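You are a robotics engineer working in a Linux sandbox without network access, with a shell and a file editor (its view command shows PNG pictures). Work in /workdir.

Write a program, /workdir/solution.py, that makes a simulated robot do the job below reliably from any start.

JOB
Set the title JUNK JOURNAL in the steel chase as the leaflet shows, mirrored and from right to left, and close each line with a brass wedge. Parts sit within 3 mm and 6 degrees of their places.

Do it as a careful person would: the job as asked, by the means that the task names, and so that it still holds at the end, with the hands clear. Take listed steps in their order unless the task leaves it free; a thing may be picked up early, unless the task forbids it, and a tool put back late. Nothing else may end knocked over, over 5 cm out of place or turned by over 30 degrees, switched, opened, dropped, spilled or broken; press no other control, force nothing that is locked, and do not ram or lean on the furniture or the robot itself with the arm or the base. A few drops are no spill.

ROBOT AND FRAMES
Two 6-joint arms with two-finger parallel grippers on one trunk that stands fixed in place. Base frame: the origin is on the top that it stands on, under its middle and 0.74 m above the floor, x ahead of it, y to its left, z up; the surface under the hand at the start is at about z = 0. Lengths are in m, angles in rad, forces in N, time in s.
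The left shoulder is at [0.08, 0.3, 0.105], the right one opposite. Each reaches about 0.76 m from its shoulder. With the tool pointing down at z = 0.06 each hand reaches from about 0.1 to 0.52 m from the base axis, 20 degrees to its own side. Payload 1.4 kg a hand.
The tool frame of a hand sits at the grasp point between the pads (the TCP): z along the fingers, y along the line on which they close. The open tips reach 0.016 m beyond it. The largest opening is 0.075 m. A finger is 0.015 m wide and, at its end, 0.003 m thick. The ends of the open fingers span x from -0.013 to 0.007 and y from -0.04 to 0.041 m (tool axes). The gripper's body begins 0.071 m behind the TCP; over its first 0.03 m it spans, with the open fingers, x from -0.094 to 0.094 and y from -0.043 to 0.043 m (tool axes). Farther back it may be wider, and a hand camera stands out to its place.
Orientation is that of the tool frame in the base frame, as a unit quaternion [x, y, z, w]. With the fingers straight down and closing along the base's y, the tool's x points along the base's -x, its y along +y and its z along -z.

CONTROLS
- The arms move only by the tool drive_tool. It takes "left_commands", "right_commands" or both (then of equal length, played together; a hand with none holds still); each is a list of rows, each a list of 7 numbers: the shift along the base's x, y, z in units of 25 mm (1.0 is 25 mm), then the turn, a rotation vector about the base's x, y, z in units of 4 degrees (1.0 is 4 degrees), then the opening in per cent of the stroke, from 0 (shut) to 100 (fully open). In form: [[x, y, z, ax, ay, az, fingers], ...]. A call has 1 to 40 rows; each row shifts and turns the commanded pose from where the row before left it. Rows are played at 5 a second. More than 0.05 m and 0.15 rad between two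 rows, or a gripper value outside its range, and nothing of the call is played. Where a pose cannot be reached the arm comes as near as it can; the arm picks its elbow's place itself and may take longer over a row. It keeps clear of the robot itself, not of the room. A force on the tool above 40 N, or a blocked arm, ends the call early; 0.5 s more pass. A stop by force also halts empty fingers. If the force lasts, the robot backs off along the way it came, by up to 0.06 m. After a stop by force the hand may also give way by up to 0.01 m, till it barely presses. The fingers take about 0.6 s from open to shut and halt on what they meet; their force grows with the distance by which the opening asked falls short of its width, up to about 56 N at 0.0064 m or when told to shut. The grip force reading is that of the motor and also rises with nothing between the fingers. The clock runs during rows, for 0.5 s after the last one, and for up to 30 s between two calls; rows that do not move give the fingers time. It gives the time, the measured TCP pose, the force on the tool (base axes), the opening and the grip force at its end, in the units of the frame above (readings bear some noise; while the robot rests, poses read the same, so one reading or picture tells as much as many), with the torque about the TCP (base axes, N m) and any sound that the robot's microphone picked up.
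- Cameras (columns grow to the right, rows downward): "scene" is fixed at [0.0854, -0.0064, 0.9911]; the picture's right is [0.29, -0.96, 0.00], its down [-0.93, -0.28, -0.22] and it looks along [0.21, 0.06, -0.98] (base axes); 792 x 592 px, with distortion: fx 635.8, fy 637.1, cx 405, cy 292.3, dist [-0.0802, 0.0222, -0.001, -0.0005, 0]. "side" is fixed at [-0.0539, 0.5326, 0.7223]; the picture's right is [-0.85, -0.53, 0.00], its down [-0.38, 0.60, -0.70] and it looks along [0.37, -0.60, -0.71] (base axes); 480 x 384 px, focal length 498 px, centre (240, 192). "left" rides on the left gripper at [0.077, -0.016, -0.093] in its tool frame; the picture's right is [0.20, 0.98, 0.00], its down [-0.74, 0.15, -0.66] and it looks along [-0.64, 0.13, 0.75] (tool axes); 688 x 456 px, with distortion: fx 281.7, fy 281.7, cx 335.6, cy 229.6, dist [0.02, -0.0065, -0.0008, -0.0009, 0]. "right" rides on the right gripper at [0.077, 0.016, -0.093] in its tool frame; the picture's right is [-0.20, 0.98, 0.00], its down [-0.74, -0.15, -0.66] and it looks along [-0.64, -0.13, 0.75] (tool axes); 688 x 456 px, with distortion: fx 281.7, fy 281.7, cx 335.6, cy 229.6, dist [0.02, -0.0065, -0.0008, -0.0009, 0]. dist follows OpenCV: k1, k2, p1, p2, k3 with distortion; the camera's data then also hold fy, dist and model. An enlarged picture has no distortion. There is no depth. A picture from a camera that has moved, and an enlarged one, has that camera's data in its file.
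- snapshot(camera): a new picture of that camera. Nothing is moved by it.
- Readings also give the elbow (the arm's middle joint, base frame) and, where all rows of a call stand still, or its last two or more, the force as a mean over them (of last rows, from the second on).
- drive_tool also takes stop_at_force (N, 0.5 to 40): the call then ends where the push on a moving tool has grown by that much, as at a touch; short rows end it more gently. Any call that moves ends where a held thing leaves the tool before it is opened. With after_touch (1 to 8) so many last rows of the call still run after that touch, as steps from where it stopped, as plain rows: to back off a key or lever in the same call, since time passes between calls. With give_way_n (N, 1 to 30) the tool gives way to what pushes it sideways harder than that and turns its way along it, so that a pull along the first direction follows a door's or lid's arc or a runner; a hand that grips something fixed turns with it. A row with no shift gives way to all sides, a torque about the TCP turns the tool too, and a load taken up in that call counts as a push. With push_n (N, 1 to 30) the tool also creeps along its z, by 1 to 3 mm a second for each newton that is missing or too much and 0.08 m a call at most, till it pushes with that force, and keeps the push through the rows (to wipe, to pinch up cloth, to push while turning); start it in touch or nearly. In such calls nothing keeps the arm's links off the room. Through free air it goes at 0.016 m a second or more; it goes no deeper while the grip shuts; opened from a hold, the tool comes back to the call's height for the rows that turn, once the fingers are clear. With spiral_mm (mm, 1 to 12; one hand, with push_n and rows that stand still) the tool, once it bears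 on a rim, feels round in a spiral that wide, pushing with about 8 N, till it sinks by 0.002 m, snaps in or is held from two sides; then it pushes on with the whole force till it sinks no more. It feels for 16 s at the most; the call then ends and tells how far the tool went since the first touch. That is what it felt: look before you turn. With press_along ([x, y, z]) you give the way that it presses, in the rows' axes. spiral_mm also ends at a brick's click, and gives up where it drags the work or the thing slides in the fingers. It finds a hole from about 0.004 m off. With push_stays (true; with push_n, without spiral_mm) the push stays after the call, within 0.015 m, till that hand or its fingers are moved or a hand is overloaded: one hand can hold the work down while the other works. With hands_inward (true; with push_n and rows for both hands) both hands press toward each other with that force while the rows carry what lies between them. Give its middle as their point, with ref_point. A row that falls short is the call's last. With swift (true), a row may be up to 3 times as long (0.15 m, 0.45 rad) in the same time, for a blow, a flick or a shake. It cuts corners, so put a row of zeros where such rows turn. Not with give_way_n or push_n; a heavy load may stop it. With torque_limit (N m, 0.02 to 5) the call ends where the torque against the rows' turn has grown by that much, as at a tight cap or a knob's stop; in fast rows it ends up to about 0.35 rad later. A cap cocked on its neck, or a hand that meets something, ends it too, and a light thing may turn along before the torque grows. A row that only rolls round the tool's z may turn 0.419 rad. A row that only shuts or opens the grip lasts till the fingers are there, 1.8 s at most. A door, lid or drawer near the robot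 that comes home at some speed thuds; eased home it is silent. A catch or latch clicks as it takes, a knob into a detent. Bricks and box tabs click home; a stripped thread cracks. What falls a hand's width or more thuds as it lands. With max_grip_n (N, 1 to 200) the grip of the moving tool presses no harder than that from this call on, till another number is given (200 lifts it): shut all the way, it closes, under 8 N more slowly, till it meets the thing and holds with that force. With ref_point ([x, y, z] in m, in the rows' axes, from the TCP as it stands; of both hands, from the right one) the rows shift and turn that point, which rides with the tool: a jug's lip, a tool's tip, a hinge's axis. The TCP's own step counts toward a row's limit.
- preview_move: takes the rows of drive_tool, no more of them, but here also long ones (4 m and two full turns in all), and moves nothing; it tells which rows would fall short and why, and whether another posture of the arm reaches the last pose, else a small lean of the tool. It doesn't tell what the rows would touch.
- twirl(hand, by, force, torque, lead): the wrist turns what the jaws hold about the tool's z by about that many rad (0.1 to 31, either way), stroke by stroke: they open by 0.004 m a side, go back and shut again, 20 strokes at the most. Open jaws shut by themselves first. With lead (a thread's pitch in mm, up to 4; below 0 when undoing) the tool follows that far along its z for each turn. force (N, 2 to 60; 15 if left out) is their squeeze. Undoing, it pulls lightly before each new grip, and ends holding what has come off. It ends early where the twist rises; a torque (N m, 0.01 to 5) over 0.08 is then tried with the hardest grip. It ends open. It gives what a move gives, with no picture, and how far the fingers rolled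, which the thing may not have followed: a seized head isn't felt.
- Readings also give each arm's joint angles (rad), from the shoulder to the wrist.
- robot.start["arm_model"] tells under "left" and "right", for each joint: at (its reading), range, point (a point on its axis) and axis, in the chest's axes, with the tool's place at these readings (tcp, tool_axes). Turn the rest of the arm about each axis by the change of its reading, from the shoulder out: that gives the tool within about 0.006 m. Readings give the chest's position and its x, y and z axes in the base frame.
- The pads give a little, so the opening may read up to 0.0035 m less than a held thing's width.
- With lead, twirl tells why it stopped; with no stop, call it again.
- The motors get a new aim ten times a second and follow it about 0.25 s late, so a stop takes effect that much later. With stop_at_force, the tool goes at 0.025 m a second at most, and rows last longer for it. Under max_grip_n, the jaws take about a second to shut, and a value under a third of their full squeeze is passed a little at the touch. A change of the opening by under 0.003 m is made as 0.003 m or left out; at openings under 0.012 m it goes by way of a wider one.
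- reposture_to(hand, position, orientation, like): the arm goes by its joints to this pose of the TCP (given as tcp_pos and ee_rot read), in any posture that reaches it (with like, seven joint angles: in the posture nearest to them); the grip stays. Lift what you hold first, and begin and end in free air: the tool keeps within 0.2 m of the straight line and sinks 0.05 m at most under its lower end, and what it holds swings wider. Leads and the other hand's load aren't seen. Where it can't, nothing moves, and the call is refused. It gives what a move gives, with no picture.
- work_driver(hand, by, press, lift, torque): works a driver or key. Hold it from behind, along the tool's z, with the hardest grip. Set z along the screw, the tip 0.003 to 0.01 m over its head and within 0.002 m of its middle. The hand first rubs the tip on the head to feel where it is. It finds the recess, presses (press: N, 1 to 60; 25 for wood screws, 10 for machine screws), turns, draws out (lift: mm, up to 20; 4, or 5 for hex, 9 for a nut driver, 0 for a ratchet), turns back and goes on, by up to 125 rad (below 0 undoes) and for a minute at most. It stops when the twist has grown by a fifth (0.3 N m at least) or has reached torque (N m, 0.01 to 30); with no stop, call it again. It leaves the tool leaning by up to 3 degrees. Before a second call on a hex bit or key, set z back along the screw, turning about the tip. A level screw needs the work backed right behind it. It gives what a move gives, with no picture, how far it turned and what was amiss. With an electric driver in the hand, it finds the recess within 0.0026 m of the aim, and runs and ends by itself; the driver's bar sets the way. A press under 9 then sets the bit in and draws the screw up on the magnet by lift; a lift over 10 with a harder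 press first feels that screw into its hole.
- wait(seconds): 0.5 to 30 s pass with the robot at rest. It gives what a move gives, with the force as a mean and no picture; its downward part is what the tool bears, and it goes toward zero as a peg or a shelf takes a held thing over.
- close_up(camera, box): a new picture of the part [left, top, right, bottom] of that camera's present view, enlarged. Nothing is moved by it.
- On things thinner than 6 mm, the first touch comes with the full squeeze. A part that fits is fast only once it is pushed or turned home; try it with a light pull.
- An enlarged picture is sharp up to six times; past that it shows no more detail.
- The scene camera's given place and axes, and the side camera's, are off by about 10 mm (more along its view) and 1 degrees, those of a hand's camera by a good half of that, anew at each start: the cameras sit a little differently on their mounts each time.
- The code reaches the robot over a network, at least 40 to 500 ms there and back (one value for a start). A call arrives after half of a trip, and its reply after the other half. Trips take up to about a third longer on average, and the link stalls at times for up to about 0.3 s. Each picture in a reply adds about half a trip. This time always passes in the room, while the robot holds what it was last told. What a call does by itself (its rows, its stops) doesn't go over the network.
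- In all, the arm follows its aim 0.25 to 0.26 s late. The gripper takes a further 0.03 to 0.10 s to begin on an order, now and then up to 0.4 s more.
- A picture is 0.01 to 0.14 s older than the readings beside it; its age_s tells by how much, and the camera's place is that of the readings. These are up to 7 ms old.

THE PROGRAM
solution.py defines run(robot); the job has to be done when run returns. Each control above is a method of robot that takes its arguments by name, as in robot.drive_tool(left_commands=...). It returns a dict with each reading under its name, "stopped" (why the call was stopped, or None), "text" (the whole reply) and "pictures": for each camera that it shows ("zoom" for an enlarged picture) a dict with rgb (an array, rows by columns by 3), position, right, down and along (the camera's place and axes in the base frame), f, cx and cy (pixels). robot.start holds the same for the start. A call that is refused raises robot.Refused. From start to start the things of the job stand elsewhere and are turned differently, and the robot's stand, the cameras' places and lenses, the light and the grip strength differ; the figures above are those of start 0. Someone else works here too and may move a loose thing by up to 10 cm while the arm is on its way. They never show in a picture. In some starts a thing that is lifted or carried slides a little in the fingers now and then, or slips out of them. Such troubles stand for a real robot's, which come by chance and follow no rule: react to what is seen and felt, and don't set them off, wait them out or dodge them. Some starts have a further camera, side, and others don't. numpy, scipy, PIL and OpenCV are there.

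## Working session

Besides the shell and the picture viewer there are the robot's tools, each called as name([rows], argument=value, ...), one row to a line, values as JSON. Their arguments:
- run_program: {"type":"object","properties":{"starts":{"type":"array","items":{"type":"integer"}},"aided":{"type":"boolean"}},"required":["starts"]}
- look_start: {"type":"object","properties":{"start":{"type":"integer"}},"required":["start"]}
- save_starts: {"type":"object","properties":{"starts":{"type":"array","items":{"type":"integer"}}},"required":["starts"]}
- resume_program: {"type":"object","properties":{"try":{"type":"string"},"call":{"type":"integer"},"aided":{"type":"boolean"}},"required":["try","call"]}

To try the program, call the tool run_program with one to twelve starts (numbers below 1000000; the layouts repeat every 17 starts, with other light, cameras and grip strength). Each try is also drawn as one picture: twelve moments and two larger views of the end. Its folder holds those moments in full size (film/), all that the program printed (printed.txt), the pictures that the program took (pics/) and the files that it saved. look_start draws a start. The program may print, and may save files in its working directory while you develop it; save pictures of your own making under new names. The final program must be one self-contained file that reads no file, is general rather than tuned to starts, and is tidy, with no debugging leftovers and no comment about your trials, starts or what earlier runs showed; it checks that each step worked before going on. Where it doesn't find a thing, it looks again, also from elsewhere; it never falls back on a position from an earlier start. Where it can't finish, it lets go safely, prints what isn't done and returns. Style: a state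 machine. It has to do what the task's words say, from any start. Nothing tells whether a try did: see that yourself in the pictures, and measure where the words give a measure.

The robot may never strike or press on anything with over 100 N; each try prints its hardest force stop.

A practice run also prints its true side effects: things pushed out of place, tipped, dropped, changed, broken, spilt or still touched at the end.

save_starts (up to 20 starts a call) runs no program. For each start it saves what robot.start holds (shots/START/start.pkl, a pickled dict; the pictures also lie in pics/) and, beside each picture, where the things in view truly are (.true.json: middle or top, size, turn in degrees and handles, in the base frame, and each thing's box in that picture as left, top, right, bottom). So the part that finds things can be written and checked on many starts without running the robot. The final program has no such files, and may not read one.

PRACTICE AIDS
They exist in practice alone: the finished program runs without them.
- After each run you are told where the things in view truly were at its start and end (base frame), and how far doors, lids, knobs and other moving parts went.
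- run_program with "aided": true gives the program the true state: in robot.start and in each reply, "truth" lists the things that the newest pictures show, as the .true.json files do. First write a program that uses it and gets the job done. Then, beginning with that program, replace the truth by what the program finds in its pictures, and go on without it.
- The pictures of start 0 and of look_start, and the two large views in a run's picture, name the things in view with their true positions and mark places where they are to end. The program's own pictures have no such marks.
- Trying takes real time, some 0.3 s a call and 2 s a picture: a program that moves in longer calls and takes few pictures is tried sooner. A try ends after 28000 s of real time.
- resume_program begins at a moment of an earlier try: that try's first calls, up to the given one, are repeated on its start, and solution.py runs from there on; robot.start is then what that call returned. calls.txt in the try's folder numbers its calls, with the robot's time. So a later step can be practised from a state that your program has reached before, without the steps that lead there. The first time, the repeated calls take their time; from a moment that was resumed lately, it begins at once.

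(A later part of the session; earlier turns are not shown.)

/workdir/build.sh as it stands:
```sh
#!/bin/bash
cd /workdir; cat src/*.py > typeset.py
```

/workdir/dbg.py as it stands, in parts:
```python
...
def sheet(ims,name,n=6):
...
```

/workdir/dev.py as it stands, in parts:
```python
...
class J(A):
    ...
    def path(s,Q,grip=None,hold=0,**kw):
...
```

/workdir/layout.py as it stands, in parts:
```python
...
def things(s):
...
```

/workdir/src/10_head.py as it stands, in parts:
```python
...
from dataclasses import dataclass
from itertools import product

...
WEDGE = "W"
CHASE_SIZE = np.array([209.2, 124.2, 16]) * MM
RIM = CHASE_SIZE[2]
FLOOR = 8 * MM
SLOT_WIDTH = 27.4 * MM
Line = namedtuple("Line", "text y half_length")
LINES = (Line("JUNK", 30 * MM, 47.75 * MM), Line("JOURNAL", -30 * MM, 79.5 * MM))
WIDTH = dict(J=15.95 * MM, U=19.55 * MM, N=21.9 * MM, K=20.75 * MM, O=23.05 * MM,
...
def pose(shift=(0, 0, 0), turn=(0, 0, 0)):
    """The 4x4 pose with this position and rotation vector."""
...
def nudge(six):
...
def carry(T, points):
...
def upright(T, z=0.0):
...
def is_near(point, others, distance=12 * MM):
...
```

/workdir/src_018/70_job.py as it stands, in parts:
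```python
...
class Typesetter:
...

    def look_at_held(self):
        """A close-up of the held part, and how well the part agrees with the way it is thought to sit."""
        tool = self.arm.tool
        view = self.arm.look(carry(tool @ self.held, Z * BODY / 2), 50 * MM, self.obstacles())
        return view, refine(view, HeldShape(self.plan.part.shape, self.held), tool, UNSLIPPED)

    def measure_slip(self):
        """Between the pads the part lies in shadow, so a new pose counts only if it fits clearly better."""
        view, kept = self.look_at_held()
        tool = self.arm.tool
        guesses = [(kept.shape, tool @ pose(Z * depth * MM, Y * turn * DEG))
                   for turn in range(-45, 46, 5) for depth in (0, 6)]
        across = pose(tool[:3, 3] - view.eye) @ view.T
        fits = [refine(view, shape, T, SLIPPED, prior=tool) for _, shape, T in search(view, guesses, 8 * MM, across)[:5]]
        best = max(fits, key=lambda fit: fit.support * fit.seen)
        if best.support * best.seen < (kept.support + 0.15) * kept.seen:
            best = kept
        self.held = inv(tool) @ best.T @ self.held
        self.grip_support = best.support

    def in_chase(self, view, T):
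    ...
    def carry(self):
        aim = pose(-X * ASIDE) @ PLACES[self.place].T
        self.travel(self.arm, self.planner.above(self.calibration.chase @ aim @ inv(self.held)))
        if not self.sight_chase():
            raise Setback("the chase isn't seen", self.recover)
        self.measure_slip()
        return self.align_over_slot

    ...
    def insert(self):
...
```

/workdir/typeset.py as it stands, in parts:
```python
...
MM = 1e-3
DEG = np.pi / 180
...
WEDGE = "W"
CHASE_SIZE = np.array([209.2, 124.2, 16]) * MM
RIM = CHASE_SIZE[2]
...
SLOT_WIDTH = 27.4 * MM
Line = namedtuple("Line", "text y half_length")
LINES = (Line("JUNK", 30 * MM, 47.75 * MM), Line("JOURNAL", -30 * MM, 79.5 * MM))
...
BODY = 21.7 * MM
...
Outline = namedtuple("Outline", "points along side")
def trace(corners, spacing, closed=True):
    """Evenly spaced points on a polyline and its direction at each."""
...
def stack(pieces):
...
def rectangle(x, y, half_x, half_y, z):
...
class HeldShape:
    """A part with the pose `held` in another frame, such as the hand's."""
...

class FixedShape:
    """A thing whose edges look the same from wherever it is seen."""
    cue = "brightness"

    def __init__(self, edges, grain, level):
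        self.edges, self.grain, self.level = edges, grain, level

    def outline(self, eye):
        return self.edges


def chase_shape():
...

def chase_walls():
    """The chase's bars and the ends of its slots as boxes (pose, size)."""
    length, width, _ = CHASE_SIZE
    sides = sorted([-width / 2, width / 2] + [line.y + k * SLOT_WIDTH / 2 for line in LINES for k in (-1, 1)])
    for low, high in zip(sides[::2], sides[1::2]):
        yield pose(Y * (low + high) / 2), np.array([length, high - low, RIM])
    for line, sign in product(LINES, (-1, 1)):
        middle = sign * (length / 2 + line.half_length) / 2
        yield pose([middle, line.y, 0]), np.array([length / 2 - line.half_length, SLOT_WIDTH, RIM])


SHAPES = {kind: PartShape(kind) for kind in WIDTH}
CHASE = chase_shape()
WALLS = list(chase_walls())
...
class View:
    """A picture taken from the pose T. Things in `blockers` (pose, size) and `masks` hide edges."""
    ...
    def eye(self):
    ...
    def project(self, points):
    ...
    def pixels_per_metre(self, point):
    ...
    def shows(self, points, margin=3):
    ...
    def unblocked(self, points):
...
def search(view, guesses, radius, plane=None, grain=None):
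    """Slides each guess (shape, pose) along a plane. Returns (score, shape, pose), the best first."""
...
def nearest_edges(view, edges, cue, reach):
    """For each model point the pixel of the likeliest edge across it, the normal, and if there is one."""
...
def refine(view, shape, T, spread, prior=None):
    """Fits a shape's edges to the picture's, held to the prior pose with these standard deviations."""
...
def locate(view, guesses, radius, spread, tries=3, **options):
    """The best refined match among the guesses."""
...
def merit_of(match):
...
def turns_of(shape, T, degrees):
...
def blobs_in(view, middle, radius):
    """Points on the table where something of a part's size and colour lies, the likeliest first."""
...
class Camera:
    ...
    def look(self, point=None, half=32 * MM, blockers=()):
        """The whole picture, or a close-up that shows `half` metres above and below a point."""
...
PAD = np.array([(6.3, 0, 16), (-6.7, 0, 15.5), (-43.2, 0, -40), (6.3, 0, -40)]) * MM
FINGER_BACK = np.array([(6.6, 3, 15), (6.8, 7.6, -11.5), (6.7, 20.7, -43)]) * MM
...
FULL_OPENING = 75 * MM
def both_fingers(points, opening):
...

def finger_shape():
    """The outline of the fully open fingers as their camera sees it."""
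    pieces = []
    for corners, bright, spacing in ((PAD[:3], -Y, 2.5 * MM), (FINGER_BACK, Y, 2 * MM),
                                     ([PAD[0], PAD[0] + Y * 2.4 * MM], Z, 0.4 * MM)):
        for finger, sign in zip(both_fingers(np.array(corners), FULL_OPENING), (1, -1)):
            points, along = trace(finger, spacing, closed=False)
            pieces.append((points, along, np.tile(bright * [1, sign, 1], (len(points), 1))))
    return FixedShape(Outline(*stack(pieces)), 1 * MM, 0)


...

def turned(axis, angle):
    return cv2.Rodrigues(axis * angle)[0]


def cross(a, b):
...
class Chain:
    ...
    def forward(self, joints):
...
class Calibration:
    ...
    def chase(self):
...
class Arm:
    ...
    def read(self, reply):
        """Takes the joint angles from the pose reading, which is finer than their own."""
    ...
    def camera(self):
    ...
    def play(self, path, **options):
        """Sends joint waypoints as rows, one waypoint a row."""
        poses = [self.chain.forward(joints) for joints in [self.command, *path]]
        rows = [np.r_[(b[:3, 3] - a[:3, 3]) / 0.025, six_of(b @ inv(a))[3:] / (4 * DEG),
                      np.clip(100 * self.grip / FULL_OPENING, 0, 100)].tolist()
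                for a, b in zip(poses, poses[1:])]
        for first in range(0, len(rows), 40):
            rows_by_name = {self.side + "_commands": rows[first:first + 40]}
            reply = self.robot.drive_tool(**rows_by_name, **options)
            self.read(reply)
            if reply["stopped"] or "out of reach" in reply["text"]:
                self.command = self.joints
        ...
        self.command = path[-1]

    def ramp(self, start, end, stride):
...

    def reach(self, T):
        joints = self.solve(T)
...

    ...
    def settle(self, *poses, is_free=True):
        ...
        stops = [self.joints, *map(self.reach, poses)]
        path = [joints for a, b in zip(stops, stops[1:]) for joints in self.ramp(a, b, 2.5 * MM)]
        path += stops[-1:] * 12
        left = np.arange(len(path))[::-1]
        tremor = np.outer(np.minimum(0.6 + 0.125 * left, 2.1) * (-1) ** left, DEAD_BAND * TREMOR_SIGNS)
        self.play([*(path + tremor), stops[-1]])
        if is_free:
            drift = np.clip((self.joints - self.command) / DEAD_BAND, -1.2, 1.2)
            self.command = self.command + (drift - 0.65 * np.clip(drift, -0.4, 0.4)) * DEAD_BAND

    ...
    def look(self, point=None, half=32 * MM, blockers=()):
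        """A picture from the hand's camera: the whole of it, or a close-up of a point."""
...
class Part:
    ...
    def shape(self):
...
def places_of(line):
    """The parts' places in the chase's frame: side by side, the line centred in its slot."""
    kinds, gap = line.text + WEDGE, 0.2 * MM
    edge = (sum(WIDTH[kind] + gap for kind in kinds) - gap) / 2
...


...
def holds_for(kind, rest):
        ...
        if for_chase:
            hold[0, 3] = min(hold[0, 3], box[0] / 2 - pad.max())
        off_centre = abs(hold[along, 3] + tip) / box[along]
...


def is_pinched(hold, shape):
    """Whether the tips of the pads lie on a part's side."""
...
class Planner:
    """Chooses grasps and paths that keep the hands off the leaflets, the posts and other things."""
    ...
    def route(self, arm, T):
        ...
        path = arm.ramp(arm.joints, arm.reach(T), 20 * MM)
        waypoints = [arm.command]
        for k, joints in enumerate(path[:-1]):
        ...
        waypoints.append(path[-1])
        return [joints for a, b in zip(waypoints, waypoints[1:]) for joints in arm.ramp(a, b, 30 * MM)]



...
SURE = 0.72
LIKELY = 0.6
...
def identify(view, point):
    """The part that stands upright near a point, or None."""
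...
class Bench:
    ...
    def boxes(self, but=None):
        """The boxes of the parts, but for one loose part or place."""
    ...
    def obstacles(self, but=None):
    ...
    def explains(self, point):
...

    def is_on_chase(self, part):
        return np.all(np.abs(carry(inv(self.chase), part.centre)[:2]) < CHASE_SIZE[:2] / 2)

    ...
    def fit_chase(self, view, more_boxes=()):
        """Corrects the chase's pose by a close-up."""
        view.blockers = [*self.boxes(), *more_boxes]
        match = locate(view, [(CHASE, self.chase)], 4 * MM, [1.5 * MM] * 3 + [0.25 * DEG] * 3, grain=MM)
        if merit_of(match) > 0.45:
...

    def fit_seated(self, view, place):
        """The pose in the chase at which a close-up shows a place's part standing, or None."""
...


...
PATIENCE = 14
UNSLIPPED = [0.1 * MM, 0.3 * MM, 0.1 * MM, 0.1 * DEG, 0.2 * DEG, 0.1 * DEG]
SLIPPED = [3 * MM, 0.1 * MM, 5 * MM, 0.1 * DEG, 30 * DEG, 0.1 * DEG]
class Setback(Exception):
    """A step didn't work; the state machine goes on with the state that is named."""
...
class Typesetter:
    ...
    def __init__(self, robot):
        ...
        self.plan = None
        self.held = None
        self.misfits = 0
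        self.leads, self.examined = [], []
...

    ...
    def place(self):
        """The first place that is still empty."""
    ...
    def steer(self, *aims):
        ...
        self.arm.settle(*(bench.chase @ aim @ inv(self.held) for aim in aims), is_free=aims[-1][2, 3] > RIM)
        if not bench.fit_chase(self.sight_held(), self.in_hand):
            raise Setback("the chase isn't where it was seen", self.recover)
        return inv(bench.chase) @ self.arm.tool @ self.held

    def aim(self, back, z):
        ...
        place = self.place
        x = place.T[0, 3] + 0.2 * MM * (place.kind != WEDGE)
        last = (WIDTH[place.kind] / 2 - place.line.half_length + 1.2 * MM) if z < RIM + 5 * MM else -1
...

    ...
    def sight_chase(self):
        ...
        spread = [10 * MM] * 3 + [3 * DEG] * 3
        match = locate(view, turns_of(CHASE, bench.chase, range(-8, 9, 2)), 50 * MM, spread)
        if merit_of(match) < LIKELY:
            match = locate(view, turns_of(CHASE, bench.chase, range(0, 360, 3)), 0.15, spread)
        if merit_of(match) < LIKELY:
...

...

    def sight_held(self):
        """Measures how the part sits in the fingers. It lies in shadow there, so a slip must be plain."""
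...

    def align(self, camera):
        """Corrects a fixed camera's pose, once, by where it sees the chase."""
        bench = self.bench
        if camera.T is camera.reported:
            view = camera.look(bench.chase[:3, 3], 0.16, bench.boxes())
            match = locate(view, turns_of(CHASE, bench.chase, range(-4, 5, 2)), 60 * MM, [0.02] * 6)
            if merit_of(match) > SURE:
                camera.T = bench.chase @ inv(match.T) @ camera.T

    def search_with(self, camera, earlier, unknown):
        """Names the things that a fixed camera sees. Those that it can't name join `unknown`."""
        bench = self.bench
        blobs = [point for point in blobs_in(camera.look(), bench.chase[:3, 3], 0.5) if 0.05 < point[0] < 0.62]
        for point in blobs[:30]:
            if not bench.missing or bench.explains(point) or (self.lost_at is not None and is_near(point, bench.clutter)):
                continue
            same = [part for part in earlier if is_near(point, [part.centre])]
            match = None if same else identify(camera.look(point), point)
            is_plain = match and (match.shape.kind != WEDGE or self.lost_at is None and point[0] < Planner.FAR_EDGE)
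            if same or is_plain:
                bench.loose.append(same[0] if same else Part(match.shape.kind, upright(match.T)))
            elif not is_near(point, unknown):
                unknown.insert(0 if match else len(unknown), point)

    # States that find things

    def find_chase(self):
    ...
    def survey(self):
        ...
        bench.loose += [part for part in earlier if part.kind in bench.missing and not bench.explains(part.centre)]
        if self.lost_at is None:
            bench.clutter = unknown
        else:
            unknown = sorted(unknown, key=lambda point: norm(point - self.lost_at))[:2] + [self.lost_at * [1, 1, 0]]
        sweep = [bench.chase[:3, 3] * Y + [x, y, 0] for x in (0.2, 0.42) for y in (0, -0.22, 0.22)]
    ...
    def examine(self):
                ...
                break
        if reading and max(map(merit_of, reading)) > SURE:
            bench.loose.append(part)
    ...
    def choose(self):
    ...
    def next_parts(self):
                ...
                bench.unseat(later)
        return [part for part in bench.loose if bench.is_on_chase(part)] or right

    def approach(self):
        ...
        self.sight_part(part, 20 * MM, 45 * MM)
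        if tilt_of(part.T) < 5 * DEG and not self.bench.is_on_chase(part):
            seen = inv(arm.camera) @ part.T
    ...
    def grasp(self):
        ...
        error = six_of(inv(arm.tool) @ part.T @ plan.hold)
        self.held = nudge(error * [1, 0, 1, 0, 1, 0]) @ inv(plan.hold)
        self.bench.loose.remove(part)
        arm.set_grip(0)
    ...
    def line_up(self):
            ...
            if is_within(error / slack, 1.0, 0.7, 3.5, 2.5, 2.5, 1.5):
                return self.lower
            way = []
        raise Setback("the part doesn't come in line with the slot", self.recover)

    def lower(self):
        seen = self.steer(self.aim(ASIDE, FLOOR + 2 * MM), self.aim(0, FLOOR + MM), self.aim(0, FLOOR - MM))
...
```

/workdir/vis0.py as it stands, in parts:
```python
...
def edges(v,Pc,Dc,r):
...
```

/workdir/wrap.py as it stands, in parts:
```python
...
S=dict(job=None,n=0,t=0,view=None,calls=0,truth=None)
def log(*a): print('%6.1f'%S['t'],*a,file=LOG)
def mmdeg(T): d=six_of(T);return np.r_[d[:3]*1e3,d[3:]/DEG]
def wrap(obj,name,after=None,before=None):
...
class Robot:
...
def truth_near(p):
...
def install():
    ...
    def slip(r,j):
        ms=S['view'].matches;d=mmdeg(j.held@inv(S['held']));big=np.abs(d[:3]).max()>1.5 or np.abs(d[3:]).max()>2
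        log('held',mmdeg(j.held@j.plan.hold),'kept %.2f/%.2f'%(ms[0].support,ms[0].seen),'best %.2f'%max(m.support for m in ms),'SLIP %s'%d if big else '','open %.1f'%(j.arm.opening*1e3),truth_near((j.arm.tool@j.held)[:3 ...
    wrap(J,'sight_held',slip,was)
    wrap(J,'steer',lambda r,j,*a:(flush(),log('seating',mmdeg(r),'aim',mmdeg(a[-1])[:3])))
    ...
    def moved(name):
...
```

```bash
cd /workdir && f() { sed -n "$2" runs/019_start$1/log.txt | cut -c1-170 | grep -v "==\|move err\|^.*chase True"; }; f 102 '74,107p' | grep -v " pic .*inspect"; echo; f 105 '862,884p'; echo; f 106 '506,515p'
```

```text
 125.8    pic 40 line_up hJ 0.72/0.69 C 0.66/0.41 call 60
 125.8 seating [35.  29.  20.9  0.1 -0.1  0.5] aim [34.7 30.  19.5]
 130.4    settle err [ 0.4 -0.6  1.  -0.1 -0.1  0.2] F [0.4 1.1 1.2]
 130.4 held [ 0.4 -0.1  0.5  0.1  0.2 -0.1] kept 0.70/0.69 best 0.70  open 24.3 TRUE  j  [0.392, 0.086, 0.032] yaw 1.0 tilt 1
 130.4    pic 41 line_up C 0.70/0.40 hJ 0.70/0.69 call 62
 130.4 seating [35.  29.5 20.1  0.2 -0.3 -0. ] aim [34.7 30.  19.5]
 136.1    settle err [-0.1 -0.9  1.  -0.1 -0.   0.1] F [-1.4 -1.4 -0.2]
 136.1 held [ 0.4 -0.   0.5  0.1  0.2 -0.1] kept 0.64/0.69 best 0.68  open 24.3 TRUE  j  [0.395, 0.087, 0.02] yaw 1.0 tilt 1
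 136.1    pic 42 lower C 0.83/0.42 hJ 0.68/0.69 call 64
 136.1 seating [37.8 29.7  8.3  0.1 -0.2  0.1] aim [38.7 30.   7. ]
 138.6    grip 33.3 force 0.1
 140.8    seat J None 0.52/1.00
 140.8    pic 43 release C 0.71/0.51 J 0.52/1.00 call 67
 159.6    seat J [-3.3 -0.1  0.2] 0.89/1.00
 164.2    seat J [-3.6 -0.2  0.3] 0.90/0.90
 170.9    seat J [-3.2 -0.1  0.4] 0.90/0.93
 175.4    seat J [-3.5 -0.1  0.3] 0.84/1.00
 175.4 PRINT inspect: a part doesn't sit in its place

1079.5    pic 227 carry C 0.90/0.37 call 513
1079.5 held [-2.8 -0.   1.6  0.   1.8  0. ] kept 0.66/0.53 best 0.84 SLIP [-1.9 -0.   2.2  0.   0.9  0. ] open 24.3 TRUE wed [0.325, -0.022, 0.059] yaw -92.0 tilt 2
1079.5    pic 228 carry hW 0.84/0.53 call 514
1086.5    settle err [ 0.2  1.2 -0.3  0.1 -0.1  0. ] F [ 0.6  1.3 -0.4]
1086.5 held [-2.8 -0.1  1.6  0.   1.9  0. ] kept 1.00/0.21 best 1.00  open 24.3 TRUE wed [0.324, -0.025, 0.033] yaw -91.0 tilt 3
1086.5    pic 229 line_up hW 1.00/0.21 C 0.92/0.12 call 516
1086.5 seating [-72.3 -31.5  19.6   0.1   0.1   0.2] aim [-71.3 -30.   19.5]
1090.0    settle err [-0.6  0.5  0.3 -0.  -0.3 -0.2] F [0.1 0.2 0.3]
1090.0 held [-2.8 -0.2  1.6  0.   1.9  0. ] kept 1.00/0.25 best 1.00  open 24.3 TRUE wed [0.324, -0.025, 0.033] yaw -91.0 tilt 3
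1090.0    pic 230 line_up hW 1.00/0.25 C 0.69/0.17 call 518
1090.0 seating [-72.  -30.6  19.8  -0.1   0.3   0.1] aim [-71.3 -30.   19.5]
1094.7    settle err [-0.3  1.  11.9  0.7 -0.6  0. ] F [-0.6  0.2  4.8]
1094.7 held [-2.8 -0.2  1.6  0.   1.9  0. ] kept 1.00/0.25 best 1.00  open 24.3 TRUE wed [0.325, -0.025, 0.033] yaw -92.0 tilt 4
1094.7    pic 231 lower hW 1.00/0.25 C 0.69/0.17 call 520
1094.7 seating [-72.3 -29.9  19.2   0.7   0.7  -0.1] aim [-70.8 -30.    7. ]
1094.7 PRINT lower: the part doesn't enter the slot
1096.2    grip 24.3 force 59.6

 619.6    pic 126 carry C 0.79/0.38 call 284
 619.6 held [-0.5 -0.3  0.7 -0.   0.1  0. ] kept 0.93/0.53 best 0.93  open 24.2 TRUE  l  [0.367, -0.27, 0.061] yaw -99.0 tilt 1
 619.6    pic 127 carry hL 0.93/0.53 call 285
 626.9    settle err [-0.  -0.6 -0.6  0.1  0.   0.2] F [-0.7 -0.2 -0.9]
 626.9 held [-0.5 -0.3  0.7 -0.1  0.2  0. ] kept 0.91/0.41 best 0.91  open 24.2 TRUE  l  [0.372, -0.262, 0.032] yaw -100.0 tilt 1
 626.9 PRINT line_up: the chase isn't where it was seen
```

```bash
cd /workdir && f() { sed -n "$2" runs/019_start$1/log.txt | cut -c1-170 | grep -v "chase True"; }; f 108 '52,60p'; grep -n "row 1" runs/019_start108/log.txt | head -1;  n=$(grep -n "row 1" runs/019_start108/log.txt | head -1 | cut -d: -f1); f 108 "$((n-14)),${n}p"
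```

```text
  88.1    pic 36 calibrate C 0.96/0.88 call 49
  88.1 == choose 0 left cpu 16 call 49
  88.1 PLAN J left cost 0.2 final from [407.5 265.2   0.    0.    0.  169.5] hold [  -2.5    0.   -27.1  -15.7   -0.  -179.3] open 41
  88.1 == approach 0 left cpu 16 call 49
  95.9 PRINT approach: J isn't where it was seen
  95.9    pic 37 approach J 0.00/1.00 call 51
  95.9 == survey 0 left cpu 16 call 51
379: 564.9 PRINT set_down: row 1 steps farther than a row can; nothing moved
 553.5 held [-0.4 -0.  -0.3  0.1  1.2 -0.1] kept 0.84/0.67 best 0.84  open 24.4 TRUE  j  [0.421, -0.011, 0.018] yaw 90.0 tilt 0
 553.5    pic 112 line_up hU 0.84/0.67 C 0.68/0.48 call 225
 553.5 seating [10.1 22.8 31.1 -1.3  1.6  0.2] aim [16.7 30.  19.5]
 558.3    settle err [ 6.2 -8.3 10.7 -1.5 -1.7  0.8] F [-1.5  2.7 27.6]
 558.3 held [-0.4 -0.  -0.4  0.1  1.3 -0.1] kept 0.83/0.67 best 0.83  open 24.4 TRUE  j  [0.421, -0.013, 0.018] yaw 90.0 tilt 0
 558.3    pic 113 line_up hU 0.83/0.67 C 0.66/0.48 call 227
 558.3 seating [ 8.2 22.6 31.1 -1.7  1.8 -0.1] aim [16.7 30.  19.5]
 558.3 PRINT line_up: the part doesn't come in line with the slot
 558.3 == recover 1 left cpu 31 call 227
 560.2    grip 24.4 force 57.0
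 560.2 == set_down 1 left cpu 31 call 228
 561.8    move err [  1.1  -0.4 -20.   -0.    0.    0. ] F [-1.6  0.9 18.1]
 564.9 held [ 0.  -0.  -1.1  0.1 -5.1 -0.1] kept 0.34/0.68 best 0.75 SLIP [ 0.  -0.  -1.1  0.1 -5.1 -0.1] open 24.6 TRUE  u  [0.294, 0.053, 0.013] yaw 61.0 tilt 10
 564.9    pic 114 set_down hU 0.75/0.66 call 231
 564.9 PRINT set_down: row 1 steps farther than a row can; nothing moved
```

```bash
cd /workdir && cat > ovm.py <<'EOF'
import sys,cv2,glob
from dbg import sheet
ims=[]
for a in sys.argv[1:]:
    r,ns=a.split(':');run=sorted(glob.glob('runs/*'+r))[-1]
    ims+=[cv2.imread('%s/ov/%03d.jpg'%(run,int(n))) for n in ns.split(',')]
n=2 if len(ims)<=4 else 3
w=688 if n==2 else 600
ims=[cv2.resize(i,(w,int(w*456/688)),interpolation=cv2.INTER_AREA) for i in ims]
sheet(ims,'ov',min(n,len(ims)))
EOF
python ovm.py start102:40,42 start106:128 start108:37 start105:228,231
```

```text
(no output)
```

View /workdir/pics/ov.png

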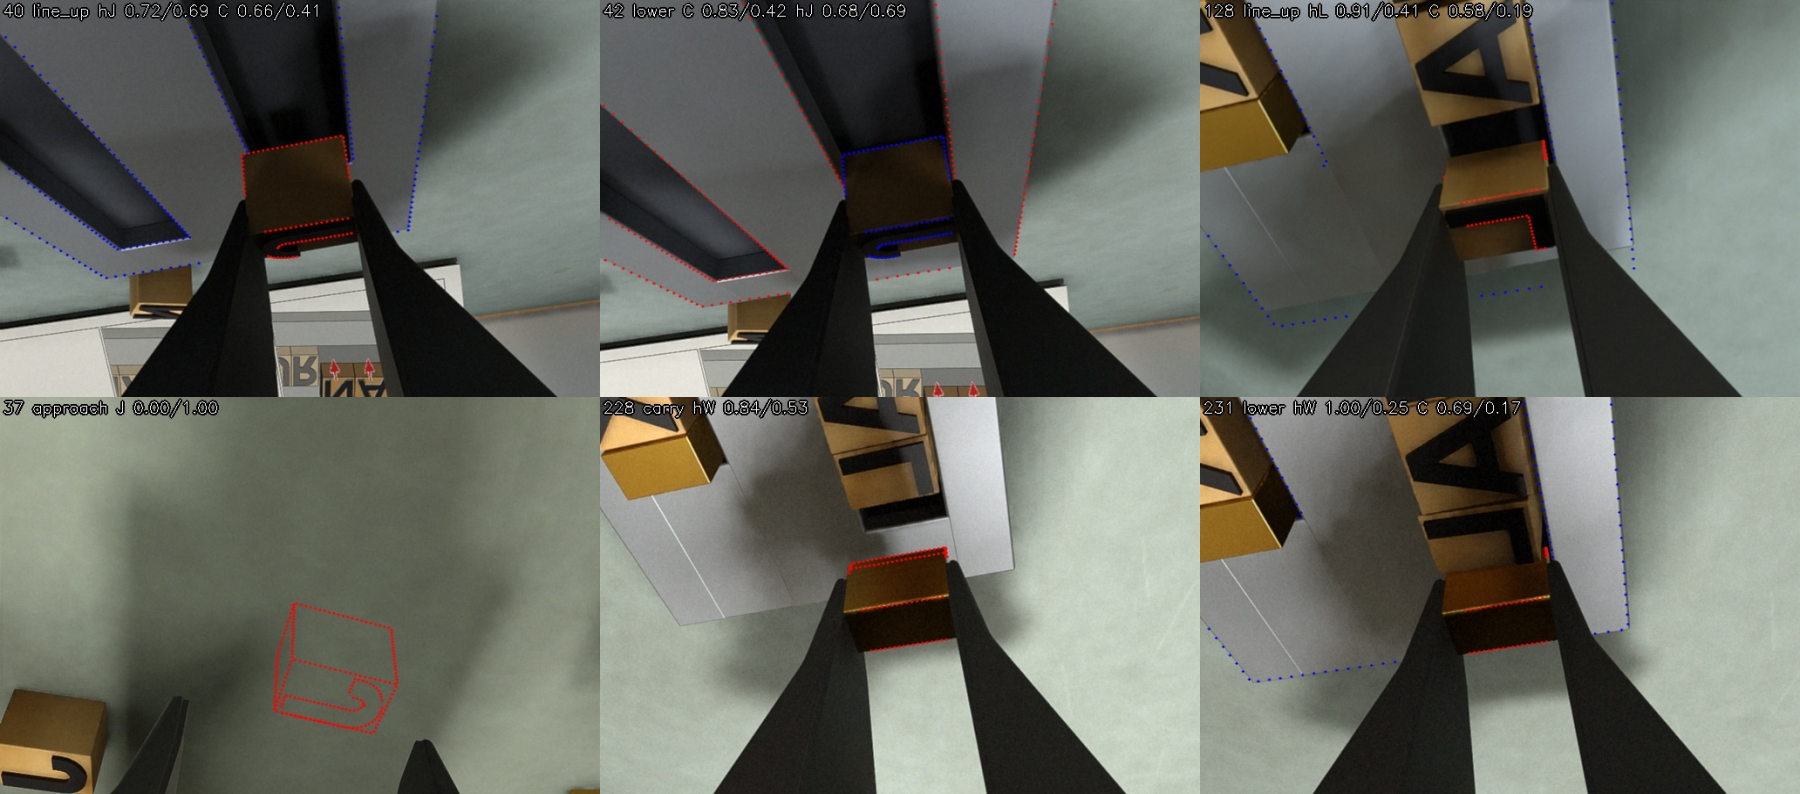

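```bash
cd /workdir && cat > xerr.py <<'EOF'
import re,sys,glob,numpy as np,layout,collections
def arr(s): return np.array([float(v) for v in re.findall(r'-?\d+\.?\d*',s)])
G=collections.defaultdict(list)
for f in sorted(glob.glob('runs/%s*/log.txt'%sys.argv[1])):
    s=int(re.search(r'start(\d+)',f).group(1));C=[x for x in layout.things(s%17) if 'chase' in x['name']][0]
    a=np.radians(C['yaw']);R=np.array([[np.cos(a),np.sin(a)],[-np.sin(a),np.cos(a)]])
    for l in open(f):
        if 'PLAN' in l:
            k=l.split()[2];h=arr(re.search(r'hold \[(.*?)\]',l).group(1))
            from scipy.spatial.transform import Rotation as Ro
            Rm=Ro.from_rotvec([0,np.pi,0]).as_matrix()@Ro.from_rotvec(np.radians(h[3:])).as_matrix()
            cam=Rm@np.array([77,0,-93.]);el=round(np.degrees(np.arctan2(cam[2],abs(cam[0])))/10)*10;key=('cam+x' if cam[0]>0 else 'cam-x',el)
        m=re.search(r'TRUE (...) \[(.*?)\] yaw (\S+) tilt (\d+)',l)
        if ' held ' in l and m: t=(m.group(1).strip()[0].upper(),arr(m.group(2)),int(m.group(4)));hd=arr(re.search(r'held \[(.*?)\]',l).group(1))
        if ' seating ' in l:
            v=arr(re.search(r'seating \[(.*?)\]',l).group(1));p=R@(t[1][:2]-C['centre'][:2])*1e3
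            if t[0]==k and abs(v[4])<3 and t[2]<5 and abs(v[0]-p[0])<14: G[key].append([v[0]-p[0],v[1]-p[1],v[2]-(t[1][2]*1e3-(11.6 if k!='W' else 10.8)),hd[0],hd[2]])
np.set_printoptions(precision=1,suppress=True)
for k in sorted(G): g=np.array(G[k]);print(k,len(g),'mean',g.mean(0),'sd',g.std(0),'xrange',g[:,0].min().round(1),g[:,0].max().round(1))
EOF
python xerr.py 019; sed -n '500,506p' runs/019_start106/log.txt | cut -c1-160; sed -n '60,90p' runs/019_start108/log.txt | grep "LOOSE\|PLAN" | cut -c1-250
```

```text
('cam+x', 20) 25 mean [-2.2  0.6  0.   0.6 -0.3] sd [1.3 0.3 0.5 0.2 0.6] xrange -3.4 1.1
('cam+x', 30) 18 mean [-1.1  0.4 -0.6 -1.5  0.7] sd [0.5 0.4 0.3 0.6 0.4] xrange -2.6 -0.3
('cam+x', 40) 23 mean [-0.2  0.2  0.2 -0.4  0.5] sd [0.9 0.4 0.7 1.  0.9] xrange -2.4 1.2
('cam+x', 50) 98 mean [-0.2  0.1  0.  -0.5 -0.1] sd [1.2 0.6 1.1 1.  1. ] xrange -3.3 5.9
('cam+x', 60) 5 mean [-0.9  0.1 -1.3  0.5  0.9] sd [0.4 0.3 0.2 0.  0. ] xrange -1.6 -0.4
('cam-x', 20) 7 mean [ 1.9 -0.1 -0.6  0.4  0.5] sd [1.1 0.4 0.4 0.6 0.3] xrange 0.7 3.5
('cam-x', 30) 21 mean [ 1.3 -0.  -0.2 -0.3 -0.3] sd [0.7 0.3 0.5 0.7 0.7] xrange -0.6 2.4
('cam-x', 40) 36 mean [0.5 0.1 0.  0.2 0.3] sd [1.  0.4 0.4 0.8 0.8] xrange -1.4 2.8
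('cam-x', 50) 17 mean [ 0.5  0.3 -0.4 -0.1  0.5] sd [0.5 0.4 0.8 0.3 0.3] xrange -0.4 1.6
('cam-x', 60) 3 mean [ 0.5  0.4 -0.2 -1.3  1.2] sd [0.2 0.2 0.2 0.  0. ] xrange 0.3 0.8
 605.8 == grasp 11 right cpu 29 call 277
 607.9    move err [-0.3 -0.8  0.8  0.2  0.1  0.2] F [ 1.  -0.1  0.6]
 613.2    settle err [-0.2 -0.5  0.8  0.1  0.2  0. ] F [-0.4  0.3 -0.3]
 613.2    pic 125 grasp L 0.88/1.00 call 280
 613.2 part [ 324.4 -198.1   -0.3   -1.     0.8 -115.7] hold err [ 0.4  0.9 -0.8  0.1 -0.  -0.1] TRUE  l  [0.319, -0.191, 0.012] yaw -115.0 tilt 0
 615.5    grip 24.2 force 54.7
 615.5 == carry 11 right cpu 30 call 281
 101.3 LOOSE J0(445,208,0|171) N0(457,-199,0|175) W0(294,-74,0|115) W0(244,-173,0|158) A0(357,-209,0|-6) L0(179,-152,0|-19) R0(407,174,0|-109) K0(281,167,0|-23) N0(331,32,0|56) U0(348,163,0|40) O0(312,-21,0|-179) U0(258,260,0|122) J0(270,-32,0|-128) 
 101.3 PLAN J left cost 0.2 final from [444.8 207.7   0.    0.    0.  171.6] hold [  -2.5    0.   -27.1  -15.7   -0.  -179.3] open 41
```

```bash
cd /workdir && cat dbg.py | head -40 && python - <<'EOF'
import pickle,cv2,numpy as np,sys
sys.path.insert(0,'.')
ims=[]
for r,n,(x,y) in (('102',42,(110,270)),('105',228,(290,100)),('103',41,(215,60))):
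    d=pickle.load(open(f'runs/019_start{r}/ov/{n:03d}.pkl','rb'));ims.append(cv2.resize(d['pic']['rgb'][y:y+90,x:x+120,::-1],None,fx=4,fy=4,interpolation=cv2.INTER_CUBIC))
cv2.imwrite('pics/ov.png',np.hstack(ims))
EOF
```

```text
import cv2, numpy as np
from typeset import *
np.set_printoptions(precision=2,suppress=True,linewidth=170)
def canvas(v): return np.ascontiguousarray(v.rgb[:,:,::-1].clip(0,255).astype(np.uint8))
def draw(v,shape,T,im=None,col=(0,0,255),r=12):
    im=canvas(v) if im is None else im
    for u in v.project(v.edges_of(shape,T).points):
        cv2.circle(im,(int(u[0]*16),int(u[1]*16)),r,col,-1,cv2.LINE_AA,4)
    return im
def crop(v,im,p,half=.03,out=240):
    u=v.project(p);h=half*v.pixels_per_metre(np.array(p));s=out/(2*h)
    return cv2.warpAffine(im,np.array([[s,0,out/2-s*u[0]],[0,s,out/2-s*u[1]]]),(out,out),flags=cv2.INTER_AREA)
def sheet(ims,name,n=6):
    h=max(i.shape[0] for i in ims);w=max(i.shape[1] for i in ims)
    ims=[np.pad(i,((0,h-i.shape[0]),(0,w-i.shape[1]),(0,0))) for i in ims]
    ims+=[np.zeros_like(ims[0])]*(-len(ims)%n)
    cv2.imwrite('/workdir/pics/'+name+'.png',np.vstack([np.hstack(ims[i:i+n]) for i in range(0,len(ims),n)]))
def label(im,t,y=14): cv2.putText(im,t,(3,y),0,.45,(0,0,0),3);cv2.putText(im,t,(3,y),0,.45,(255,255,255),1);return im
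def kind_of(t): return 'W' if 'wedge' in t['name'] else t['name'].split()[1].upper() if 'letter' in t['name'] else None
def true_pose(t): return pose([t['centre'][0],t['centre'][1],0],Z*t['yaw']*DEG)
def mmdeg(T): d=six_of(T);return np.r_[d[:3]*1e3,d[3:]/DEG]
```

View /workdir/pics/ov.png

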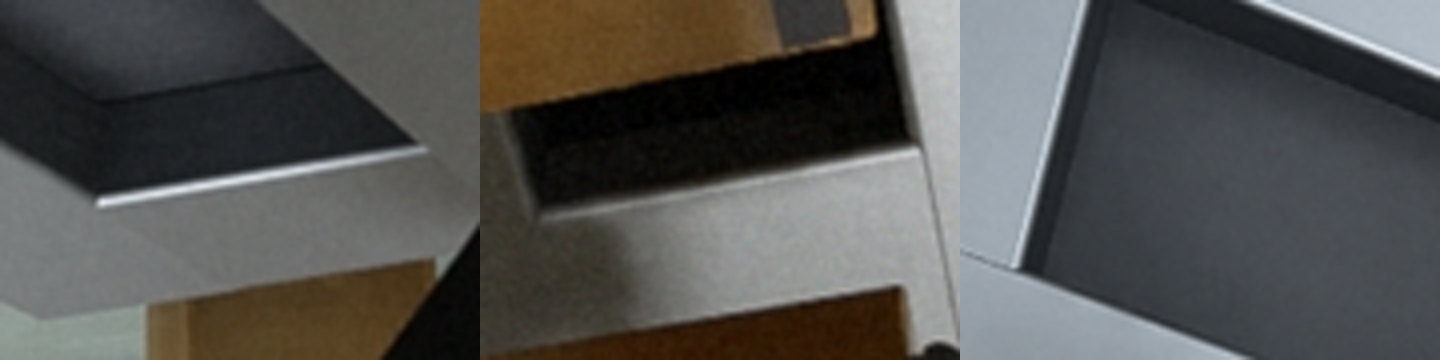

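```bash
cd /workdir && cat > bev.py <<'EOF'
from dbg import *
import pickle,glob,random
from scipy.optimize import least_squares
def load(f):
    d=pickle.load(open(f,'rb'));v=View(d['pic'],d['T'],d['blockers']);v.masked=np.unpackbits(d['masked'])[:v.masked.size].reshape(v.masked.shape);return d,v
if __name__=='__main__':
  random.seed(1);fs=glob.glob('runs/019_start10[2567]/ov/*.pkl');random.shuffle(fs);D=[]
  P0,A0,_=CHASE.edges
  grp=np.where(np.abs(P0[:,0])>.1,0,np.where(np.abs(P0[:,1])>.06,1,np.where(np.abs(A0[:,0])>.5,2,np.where(P0[:,1]>0,3,4))))
  N=np.cross(A0,Z)*np.where(grp<2,1,-1)[:,None]
  for f in fs:
    d,v=load(f);m=[m for m in d['matches'] if m[0]=='C']
    if not m or v.eye[2]>.4: continue
    _,T,s=max(m,key=lambda m:m[2])
    if s<.65: continue
    pts=carry(T,P0);keep=v.shows(pts)&v.unblocked(pts)
    if keep.sum()<120: continue
    e=Outline(pts[keep],A0[keep]@T[:3,:3].T,CHASE.edges.side[keep]@T[:3,:3].T)
    sc=v.pixels_per_metre(T[:3,3]);t,n,ok=nearest_edges(v,e,'brightness',max(2.5,.9e-3*sc))
    idx=np.nonzero(keep)[0][ok];v.rgb=None;v.masked=None;D.append((v,T,idx,t[ok],n[ok]))
    if len(D)>=160: break
  def model(q,eye,idx):
    r,th,tho,w,l1,l2,dy=q;g=grp[idx];n=N[idx]
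    p=P0[idx]+n*np.choose(g,[.4,.4,w,l1,l2])[:,None]*MM+np.outer((g>=2)*np.sign(P0[idx,1])*dy*MM,Y)
    axis=p-r*MM*(n+Z);ray=eye-axis;a=np.sum(ray*n,1);b=ray[:,2]
    ang=np.where(a>0,np.where(g<2,tho,th),np.arctan2(-a,b))
    return axis+r*MM*(n*np.cos(ang)[:,None]+np.outer(np.sin(ang),Z))
  def resid(q,flat=False):
    out=[]
    for v,T,idx,t,n in D:
        p=model(q,carry(inv(T),v.eye),idx);f=lambda x:np.sum((v.project(carry(T@nudge(x),p))-t)*n,1)
        e=f(np.zeros(6));Jm=np.array([(f(x)-e)/1e-5 for x in np.eye(6)*1e-5]).T;w=np.ones(len(e))
        for _ in range(4):
            x=np.linalg.lstsq(np.r_[Jm*w[:,None],np.eye(6)*50],np.r_[-e*w,np.zeros(6)],rcond=None)[0];rr=e+Jm@x;w=1/np.sqrt(1+(rr/.6)**2)
        out.append(rr)
    return np.concatenate(out)
  q0=np.array([0,.7,.7,0,0,0,0.]);print(len(D),'base',np.median(np.abs(resid(q0))))
  s=least_squares(resid,[.8,.6,.6,.3,.3,.3,0],loss='cauchy',f_scale=.5,diff_step=1e-2,x_scale=.3,max_nfev=12)
  print('r th tho w l1 l2 dy',s.x,np.median(np.abs(s.fun)))
EOF
time python bev.py
```

```text
160 base 0.29108919302836994
r th tho w l1 l2 dy [ 0.79 -0.27  0.18 -0.07 -0.37 -0.5   0.3 ] 0.19144340319115027
real	0m10.571s
user	0m11.445s
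sys	0m0.368s
```

```bash
cd /workdir && cat > ed.py <<'EOF'
def sub(path, old, new):
    path='/workdir/src/'+{'h':'10_head','s':'20_shapes','v':'30_view','c':'40_chain','a':'50_arm','p':'60_plan','b':'65_bench','j':'70_job'}[path]+'.py'
    s=open(path).read()
    assert s.count(old)==1, (path, s.count(old), old)
    open(path,'w').write(s.replace(old,new))
def cut(path, first, upto, new):
    path='/workdir/src/'+{'h':'10_head','s':'20_shapes','v':'30_view','c':'40_chain','a':'50_arm','p':'60_plan','b':'65_bench','j':'70_job'}[path]+'.py'
    s=open(path).read();assert s.count(first)==1,(first,s.count(first));a=s.index(first);b=s.index(upto,a+1) if upto else len(s)
    open(path,'w').write(s[:a]+new+s[b:])
EOF
python - <<'EOF'
from ed import *
sub('h',"np.array([209.2, 124.2, 16])","np.array([210, 125, 16])")
sub('h',"SLOT_WIDTH = 27.4 * MM","ROUNDING = 0.9 * MM\nSLOT_WIDTH = 27.45 * MM")
sub('h','Line("JUNK", 30 * MM, 47.75 * MM), Line("JOURNAL", -30 * MM, 79.5 * MM)','Line("JUNK", 30.25 * MM, 48.1 * MM), Line("JOURNAL", -30.25 * MM, 80 * MM)')
cut('s',"class FixedShape:","def chase_walls",'''class ChaseShape:
    """The chase's top edges. They are rounded, so where they appear depends on the point of view."""
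    cue, grain, level = "brightness", 2 * MM, RIM

    def __init__(self):
        points, along = trace(rectangle(0, 0, *CHASE_SIZE[:2] / 2, RIM), 4 * MM)
        pieces = [(points, along, 0 * along, np.cross(along, Z))]
        for line in LINES:
            points, along = trace(rectangle(0, line.y, line.half_length, SLOT_WIDTH / 2, RIM), 2.5 * MM)
            pieces.append((points, along, np.cross(along, Z), np.cross(Z, along)))
        corners, self.along, self.side, self.walls = stack(pieces)
        self.cores = corners - ROUNDING * (self.walls + Z)

    def outline(self, eye):
        ray = eye - self.cores
        angle = np.arctan2(-np.sum(ray * self.walls, axis=1), ray[:, 2]).clip(0)[:, None]
        points = self.cores + ROUNDING * (np.cos(angle) * self.walls + np.sin(angle) * Z)
        return Outline(points, self.along, self.side)


''')
sub('s',"CHASE = chase_shape()","CHASE = ChaseShape()")
cut('c',"def finger_shape():","def turned",'''class FingerShape:
    """The outline of the fully open fingers as their camera sees it."""
    cue, grain, level = "brightness", 1 * MM, 0

    def __init__(self):
        pieces = []
        for corners, bright, spacing in ((PAD[:3], -Y, 2.5 * MM), (FINGER_BACK, Y, 2 * MM),
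                                         ([PAD[0], PAD[0] + Y * 2.4 * MM], Z, 0.4 * MM)):
            for finger, sign in zip(both_fingers(np.array(corners), FULL_OPENING), (1, -1)):
                points, along = trace(finger, spacing, closed=False)
                pieces.append((points, along, np.tile(bright * [1, sign, 1], (len(points), 1))))
        self.edges = Outline(*stack(pieces))

    def outline(self, eye):
        return self.edges


FINGERS = FingerShape()


''')
sub('p',"line.text + WEDGE, 0.2 * MM","line.text + WEDGE, 0.35 * MM")
sub('p',"box[0] / 2 - pad.max())","box[0] / 2 - pad.max() - 1.2 * MM)")
sub('p',"        return [joints for a, b in zip(waypoints, waypoints[1:]) for joints in arm.ramp(a, b, 30 * MM)]\n","        return waypoints\n")
sub('p',"waypoints = [arm.command]","waypoints = []")
sub('a','''        """Sends joint waypoints as rows, one waypoint a row."""
        poses = [self.chain.forward(joints) for joints in [self.command, *path]]
''','''        """Sends joint waypoints as rows: one row for each, or more where they lie far apart."""
        path = self.join([self.command, *path], 30 * MM)
        poses = [self.chain.forward(joints) for joints in [self.command, *path]]
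''')
sub('a','''    def reach(self, T):''','''    def join(self, stops, stride):
        return [joints for a, b in zip(stops, stops[1:]) for joints in self.ramp(a, b, stride)]

    def reach(self, T):''')
sub('a',"        path = [joints for a, b in zip(stops, stops[1:]) for joints in self.ramp(a, b, 2.5 * MM)]\n        path += stops[-1:] * 12\n","        path = self.join(stops, 2.5 * MM) + stops[-1:] * 12\n")
sub('a',"        if is_free:\n","        if is_free and (self.tool - poses[-1])[2, 3] < 4.5 * MM:\n")
cut('b',"        match = locate(view, [(CHASE","    def fit_seated",'''        match = refine(view, CHASE, self.chase, [1.5 * MM] * 3 + [0.3 * DEG] * 3)
        if match.support > 0.5:
            self.chase = match.T
        return match.support > 0.5

''')
cut('j',"        match = locate(view, turns_of(CHASE, bench.chase, range(-8, 9, 2))","        if merit_of(match) < LIKELY:\n            return False",'''        match = refine(view, CHASE, bench.chase, spread if not arm.is_calibrated else np.divide(spread, 4))
        for enough, turns, radius in ((0.85, range(-8, 9, 2), 50 * MM), (LIKELY, range(0, 360, 3), 0.15)):
            if merit_of(match) < enough:
                found = locate(view, turns_of(CHASE, bench.chase, turns), radius, spread)
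                match = found if merit_of(found) > merit_of(match) + 0.05 else match
''')
cut('j',"    def sight_held(self):","    def align(self",'''    def look_at_held(self):
        """A close-up of the held part, and its fit there if it sits in the fingers as it did."""
        tool = self.arm.tool
        view = self.arm.look(carry(tool @ self.held, Z * BODY / 2), 50 * MM, self.bench.obstacles())
        return view, refine(view, HeldShape(self.plan.part.shape, self.held), tool, UNSLIPPED)

    def measure_slip(self):
        """Between the pads the part lies in shadow, so a slip counts only if the picture is plain about it."""
        (view, match), tool = self.look_at_held(), self.arm.tool
        if match.support < 0.55:
            guesses = [(match.shape, tool @ pose(Z * depth * MM, Y * turn * DEG))
                       for turn in range(-45, 46, 5) for depth in (0, 6)]
            across = pose(tool[:3, 3] - view.eye) @ view.T
            slips = [refine(view, shape, T, SLIPPED, tool) for _, shape, T in search(view, guesses, 8 * MM, across)[:6]]
            slips = [slip for slip in slips if is_pinched(inv(slip.T @ self.held) @ tool, slip.shape.shape)
                     and slip.support > match.support + 0.2]
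            match = max([match, *slips], key=partial(evidence, view))
        self.held, self.held_support = inv(tool) @ match.T @ self.held, match.support

''')
sub('h',"from itertools","from functools import partial\nfrom itertools")
sub('j','''        if not bench.fit_chase(self.sight_held(), self.in_hand):
''','''        view, match = self.look_at_held()
        if match.support < 0.5 * self.held_support and match.seen > 0.3:
            raise Setback("the part has shifted in the fingers", self.recover)
        if not bench.fit_chase(view, self.in_hand):
''')
sub('j','''        self.sight_held()
        return self.line_up''','''        self.measure_slip()
        return self.line_up''')
sub('j','''        self.sight_held()
        arm.move''','''        self.measure_slip()
        arm.move''')
sub('j',"        self.held = None\n        self.misfits","        self.held, self.held_support = None, 0\n        self.misfits")
sub('j',"        self.held = nudge(error * [1, 0, 1, 0, 1, 0]) @ inv(plan.hold)\n","        self.held, self.held_support = nudge(error * [1, 0, 1, 0, 1, 0]) @ inv(plan.hold), 0\n")
sub('j',"UNSLIPPED = [0.1 * MM, 0.3 * MM, 0.1 * MM, 0.1 * DEG, 0.2 * DEG, 0.1 * DEG]","UNSLIPPED = [0.07 * MM, 0.3 * MM, 0.07 * MM, 0.1 * DEG, 0.2 * DEG, 0.1 * DEG]")
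sub('j',"x = place.T[0, 3] + 0.2 * MM * (place.kind != WEDGE)","x = place.T[0, 3] - 0.2 * MM")
sub('j','''                return self.lower
            way = []
''','''                return self.lower
            if error[2] > 7 * MM:
                break
            way = []
''')
cut('j',"    def align(self","    # States that find things",'''    def align(self, camera):
        """Corrects a fixed camera's pose by where it sees the chase, unless that has been moved."""
        bench = self.bench
        view = camera.look(bench.chase[:3, 3], 0.16, bench.boxes())
        radius = 60 * MM if camera.T is camera.reported else 12 * MM
        match = locate(view, turns_of(CHASE, bench.chase, range(-4, 5, 2)), radius, [0.02] * 6)
        if merit_of(match) > SURE:
            camera.T = bench.chase @ inv(match.T) @ camera.T

    def search_with(self, camera, earlier, unknown):
        """Names the things that a fixed camera sees. Those that it can't be sure of join `unknown`."""
        bench, is_first = self.bench, self.lost_at is None
        blobs = [point for point in blobs_in(camera.look(), bench.chase[:3, 3], 0.5) if 0.05 < point[0] < 0.62]
        for point in blobs[:30]:
            if not bench.missing or bench.explains(point) or is_near(point, bench.clutter):
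                continue
            part = next((part for part in earlier if is_near(point, [part.centre])), None)
            match = None if part else identify(camera.look(point), point)
            if match and (match.shape.kind != WEDGE or is_first and point[0] < Planner.FAR_EDGE):
                part = None if bench.is_on_chase(point) else Part(match.shape.kind, upright(match.T))
            if part and not bench.explains(part.centre):
                bench.loose.append(part)
            elif not is_near(point, unknown):
                unknown.insert(0 if match else len(unknown), point)

''')
sub('b','''    def is_on_chase(self, part):
        return np.all(np.abs(carry(inv(self.chase), part.centre)[:2])''','''    def is_on_chase(self, point):
        return np.all(np.abs(carry(inv(self.chase), point)[:2])''')
sub('j',"if bench.is_on_chase(part)]","if bench.is_on_chase(part.centre)]")
sub('j',"self.bench.is_on_chase(part):","self.bench.is_on_chase(part.centre):")
sub('j',"        if self.lost_at is None:\n            bench.clutter = unknown\n        else:\n","        if self.lost_at is None and not bench.missing:\n            bench.clutter = unknown\n        elif self.lost_at is not None:\n")
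sub('j',"        if reading and max(map(merit_of, reading)) > SURE:","        if reading and max(map(merit_of, reading)) > SURE and not bench.explains(part.centre):")
s=open('wrap.py').read()
s=s.replace("wrap(J,'sight_held',slip,was)","wrap(J,'measure_slip',slip,was);wrap(J,'look_at_held',lambda r,j:S['state'] in ('carry','set_down') or log('held',mmdeg(j.held@j.plan.hold),'kept %.2f/%.2f'%r[1][2:],truth_near((j.arm.tool@j.held)[:3,3]+[0,0,.011])))")
s=s.replace("truth_near((j.arm.tool@j.held)[:3,3]))","truth_near((j.arm.tool@j.held)[:3,3]+[0,0,.011]))")
open('wrap.py','w').write(s)
EOF
./build.sh && python p1.py | head -3 && cat > rechase.py <<'EOF'
from dbg import *
from bev import load
import glob,re
# support of new chase model on old pictures
out=[]
for f in sorted(glob.glob('runs/019_start102/ov/*.pkl'))[::3]:
    d,v=load(f);m=[m for m in d['matches'] if m[0]=='C']
    if not m: continue
    _,T,s=max(m,key=lambda m:m[2]);n=refine(v,CHASE,T,[1.5*MM]*3+[.3*DEG]*3);out.append((s,n.support,*mmdeg(inv(T)@n.T)[:3]))
o=np.array(out);print(o[:12]);print(o.mean(0))
EOF
python rechase.py
```

```text
0 Jr+30/0.8 Ur+20/0.8 Nl+20/0.4 Kl+10/0.1 Wr+20/0.4 Jr+20/0.4 Or+20/0.4 U~l+0/3.0 Ul+10/0.1 R~l+0/3.2 Rl+10/0.1 Nl+30/0.8 Ar+10/0.1 Lr+10/0.2 Wl+20/0.4 2s
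1 Jl+0/0.0 Ul+10/0.1 Nr+10/0.1 Kl+10/0.2 Wr+20/1.0 Jr+10/0.4 Or+20/0.4 Ul+0/0.0 Rl+0/0.0 Nl+10/0.1 A~r+0/3.4 Al+10/0.1 Ll+10/0.3 W~r+0/4.4 Wl+20/1.0 1s
2 Jr+0/0.0 Ur+0/0.0 Nr+10/0.1 Kr+10/0.1 Wr+0/0.0 Jr-10/0.1 Or+0/0.0 Ur+0/0.1 Rr+0/0.0 Nr+10/0.1 Ar+10/0.3 Lr+10/0.5 Wr+0/0.0 1s
[[ 0.99  0.99  0.73 -0.73 -0.89]
 [ 0.99  0.99  0.08  0.36 -0.25]
 [ 0.99  0.99  0.57 -0.14 -0.39]
 [ 1.    1.   -0.03  0.78 -0.38]
 [ 0.98  0.95  0.08  0.62 -0.11]
 [ 0.66  0.9   1.23 -0.32  0.48]
 [ 0.71  0.89  0.9  -0.28 -0.15]
 [ 0.98  0.98  0.26  0.3  -0.17]
 [ 0.99  0.98  0.16 -0.34 -0.11]
 [ 0.8   0.86  0.14 -0.08 -0.16]
 [ 0.97  0.98  0.83 -0.24 -0.04]
 [ 0.78  0.95  1.07 -0.25 -0.08]]
[ 0.92  0.95  0.34  0.   -0.16]
```

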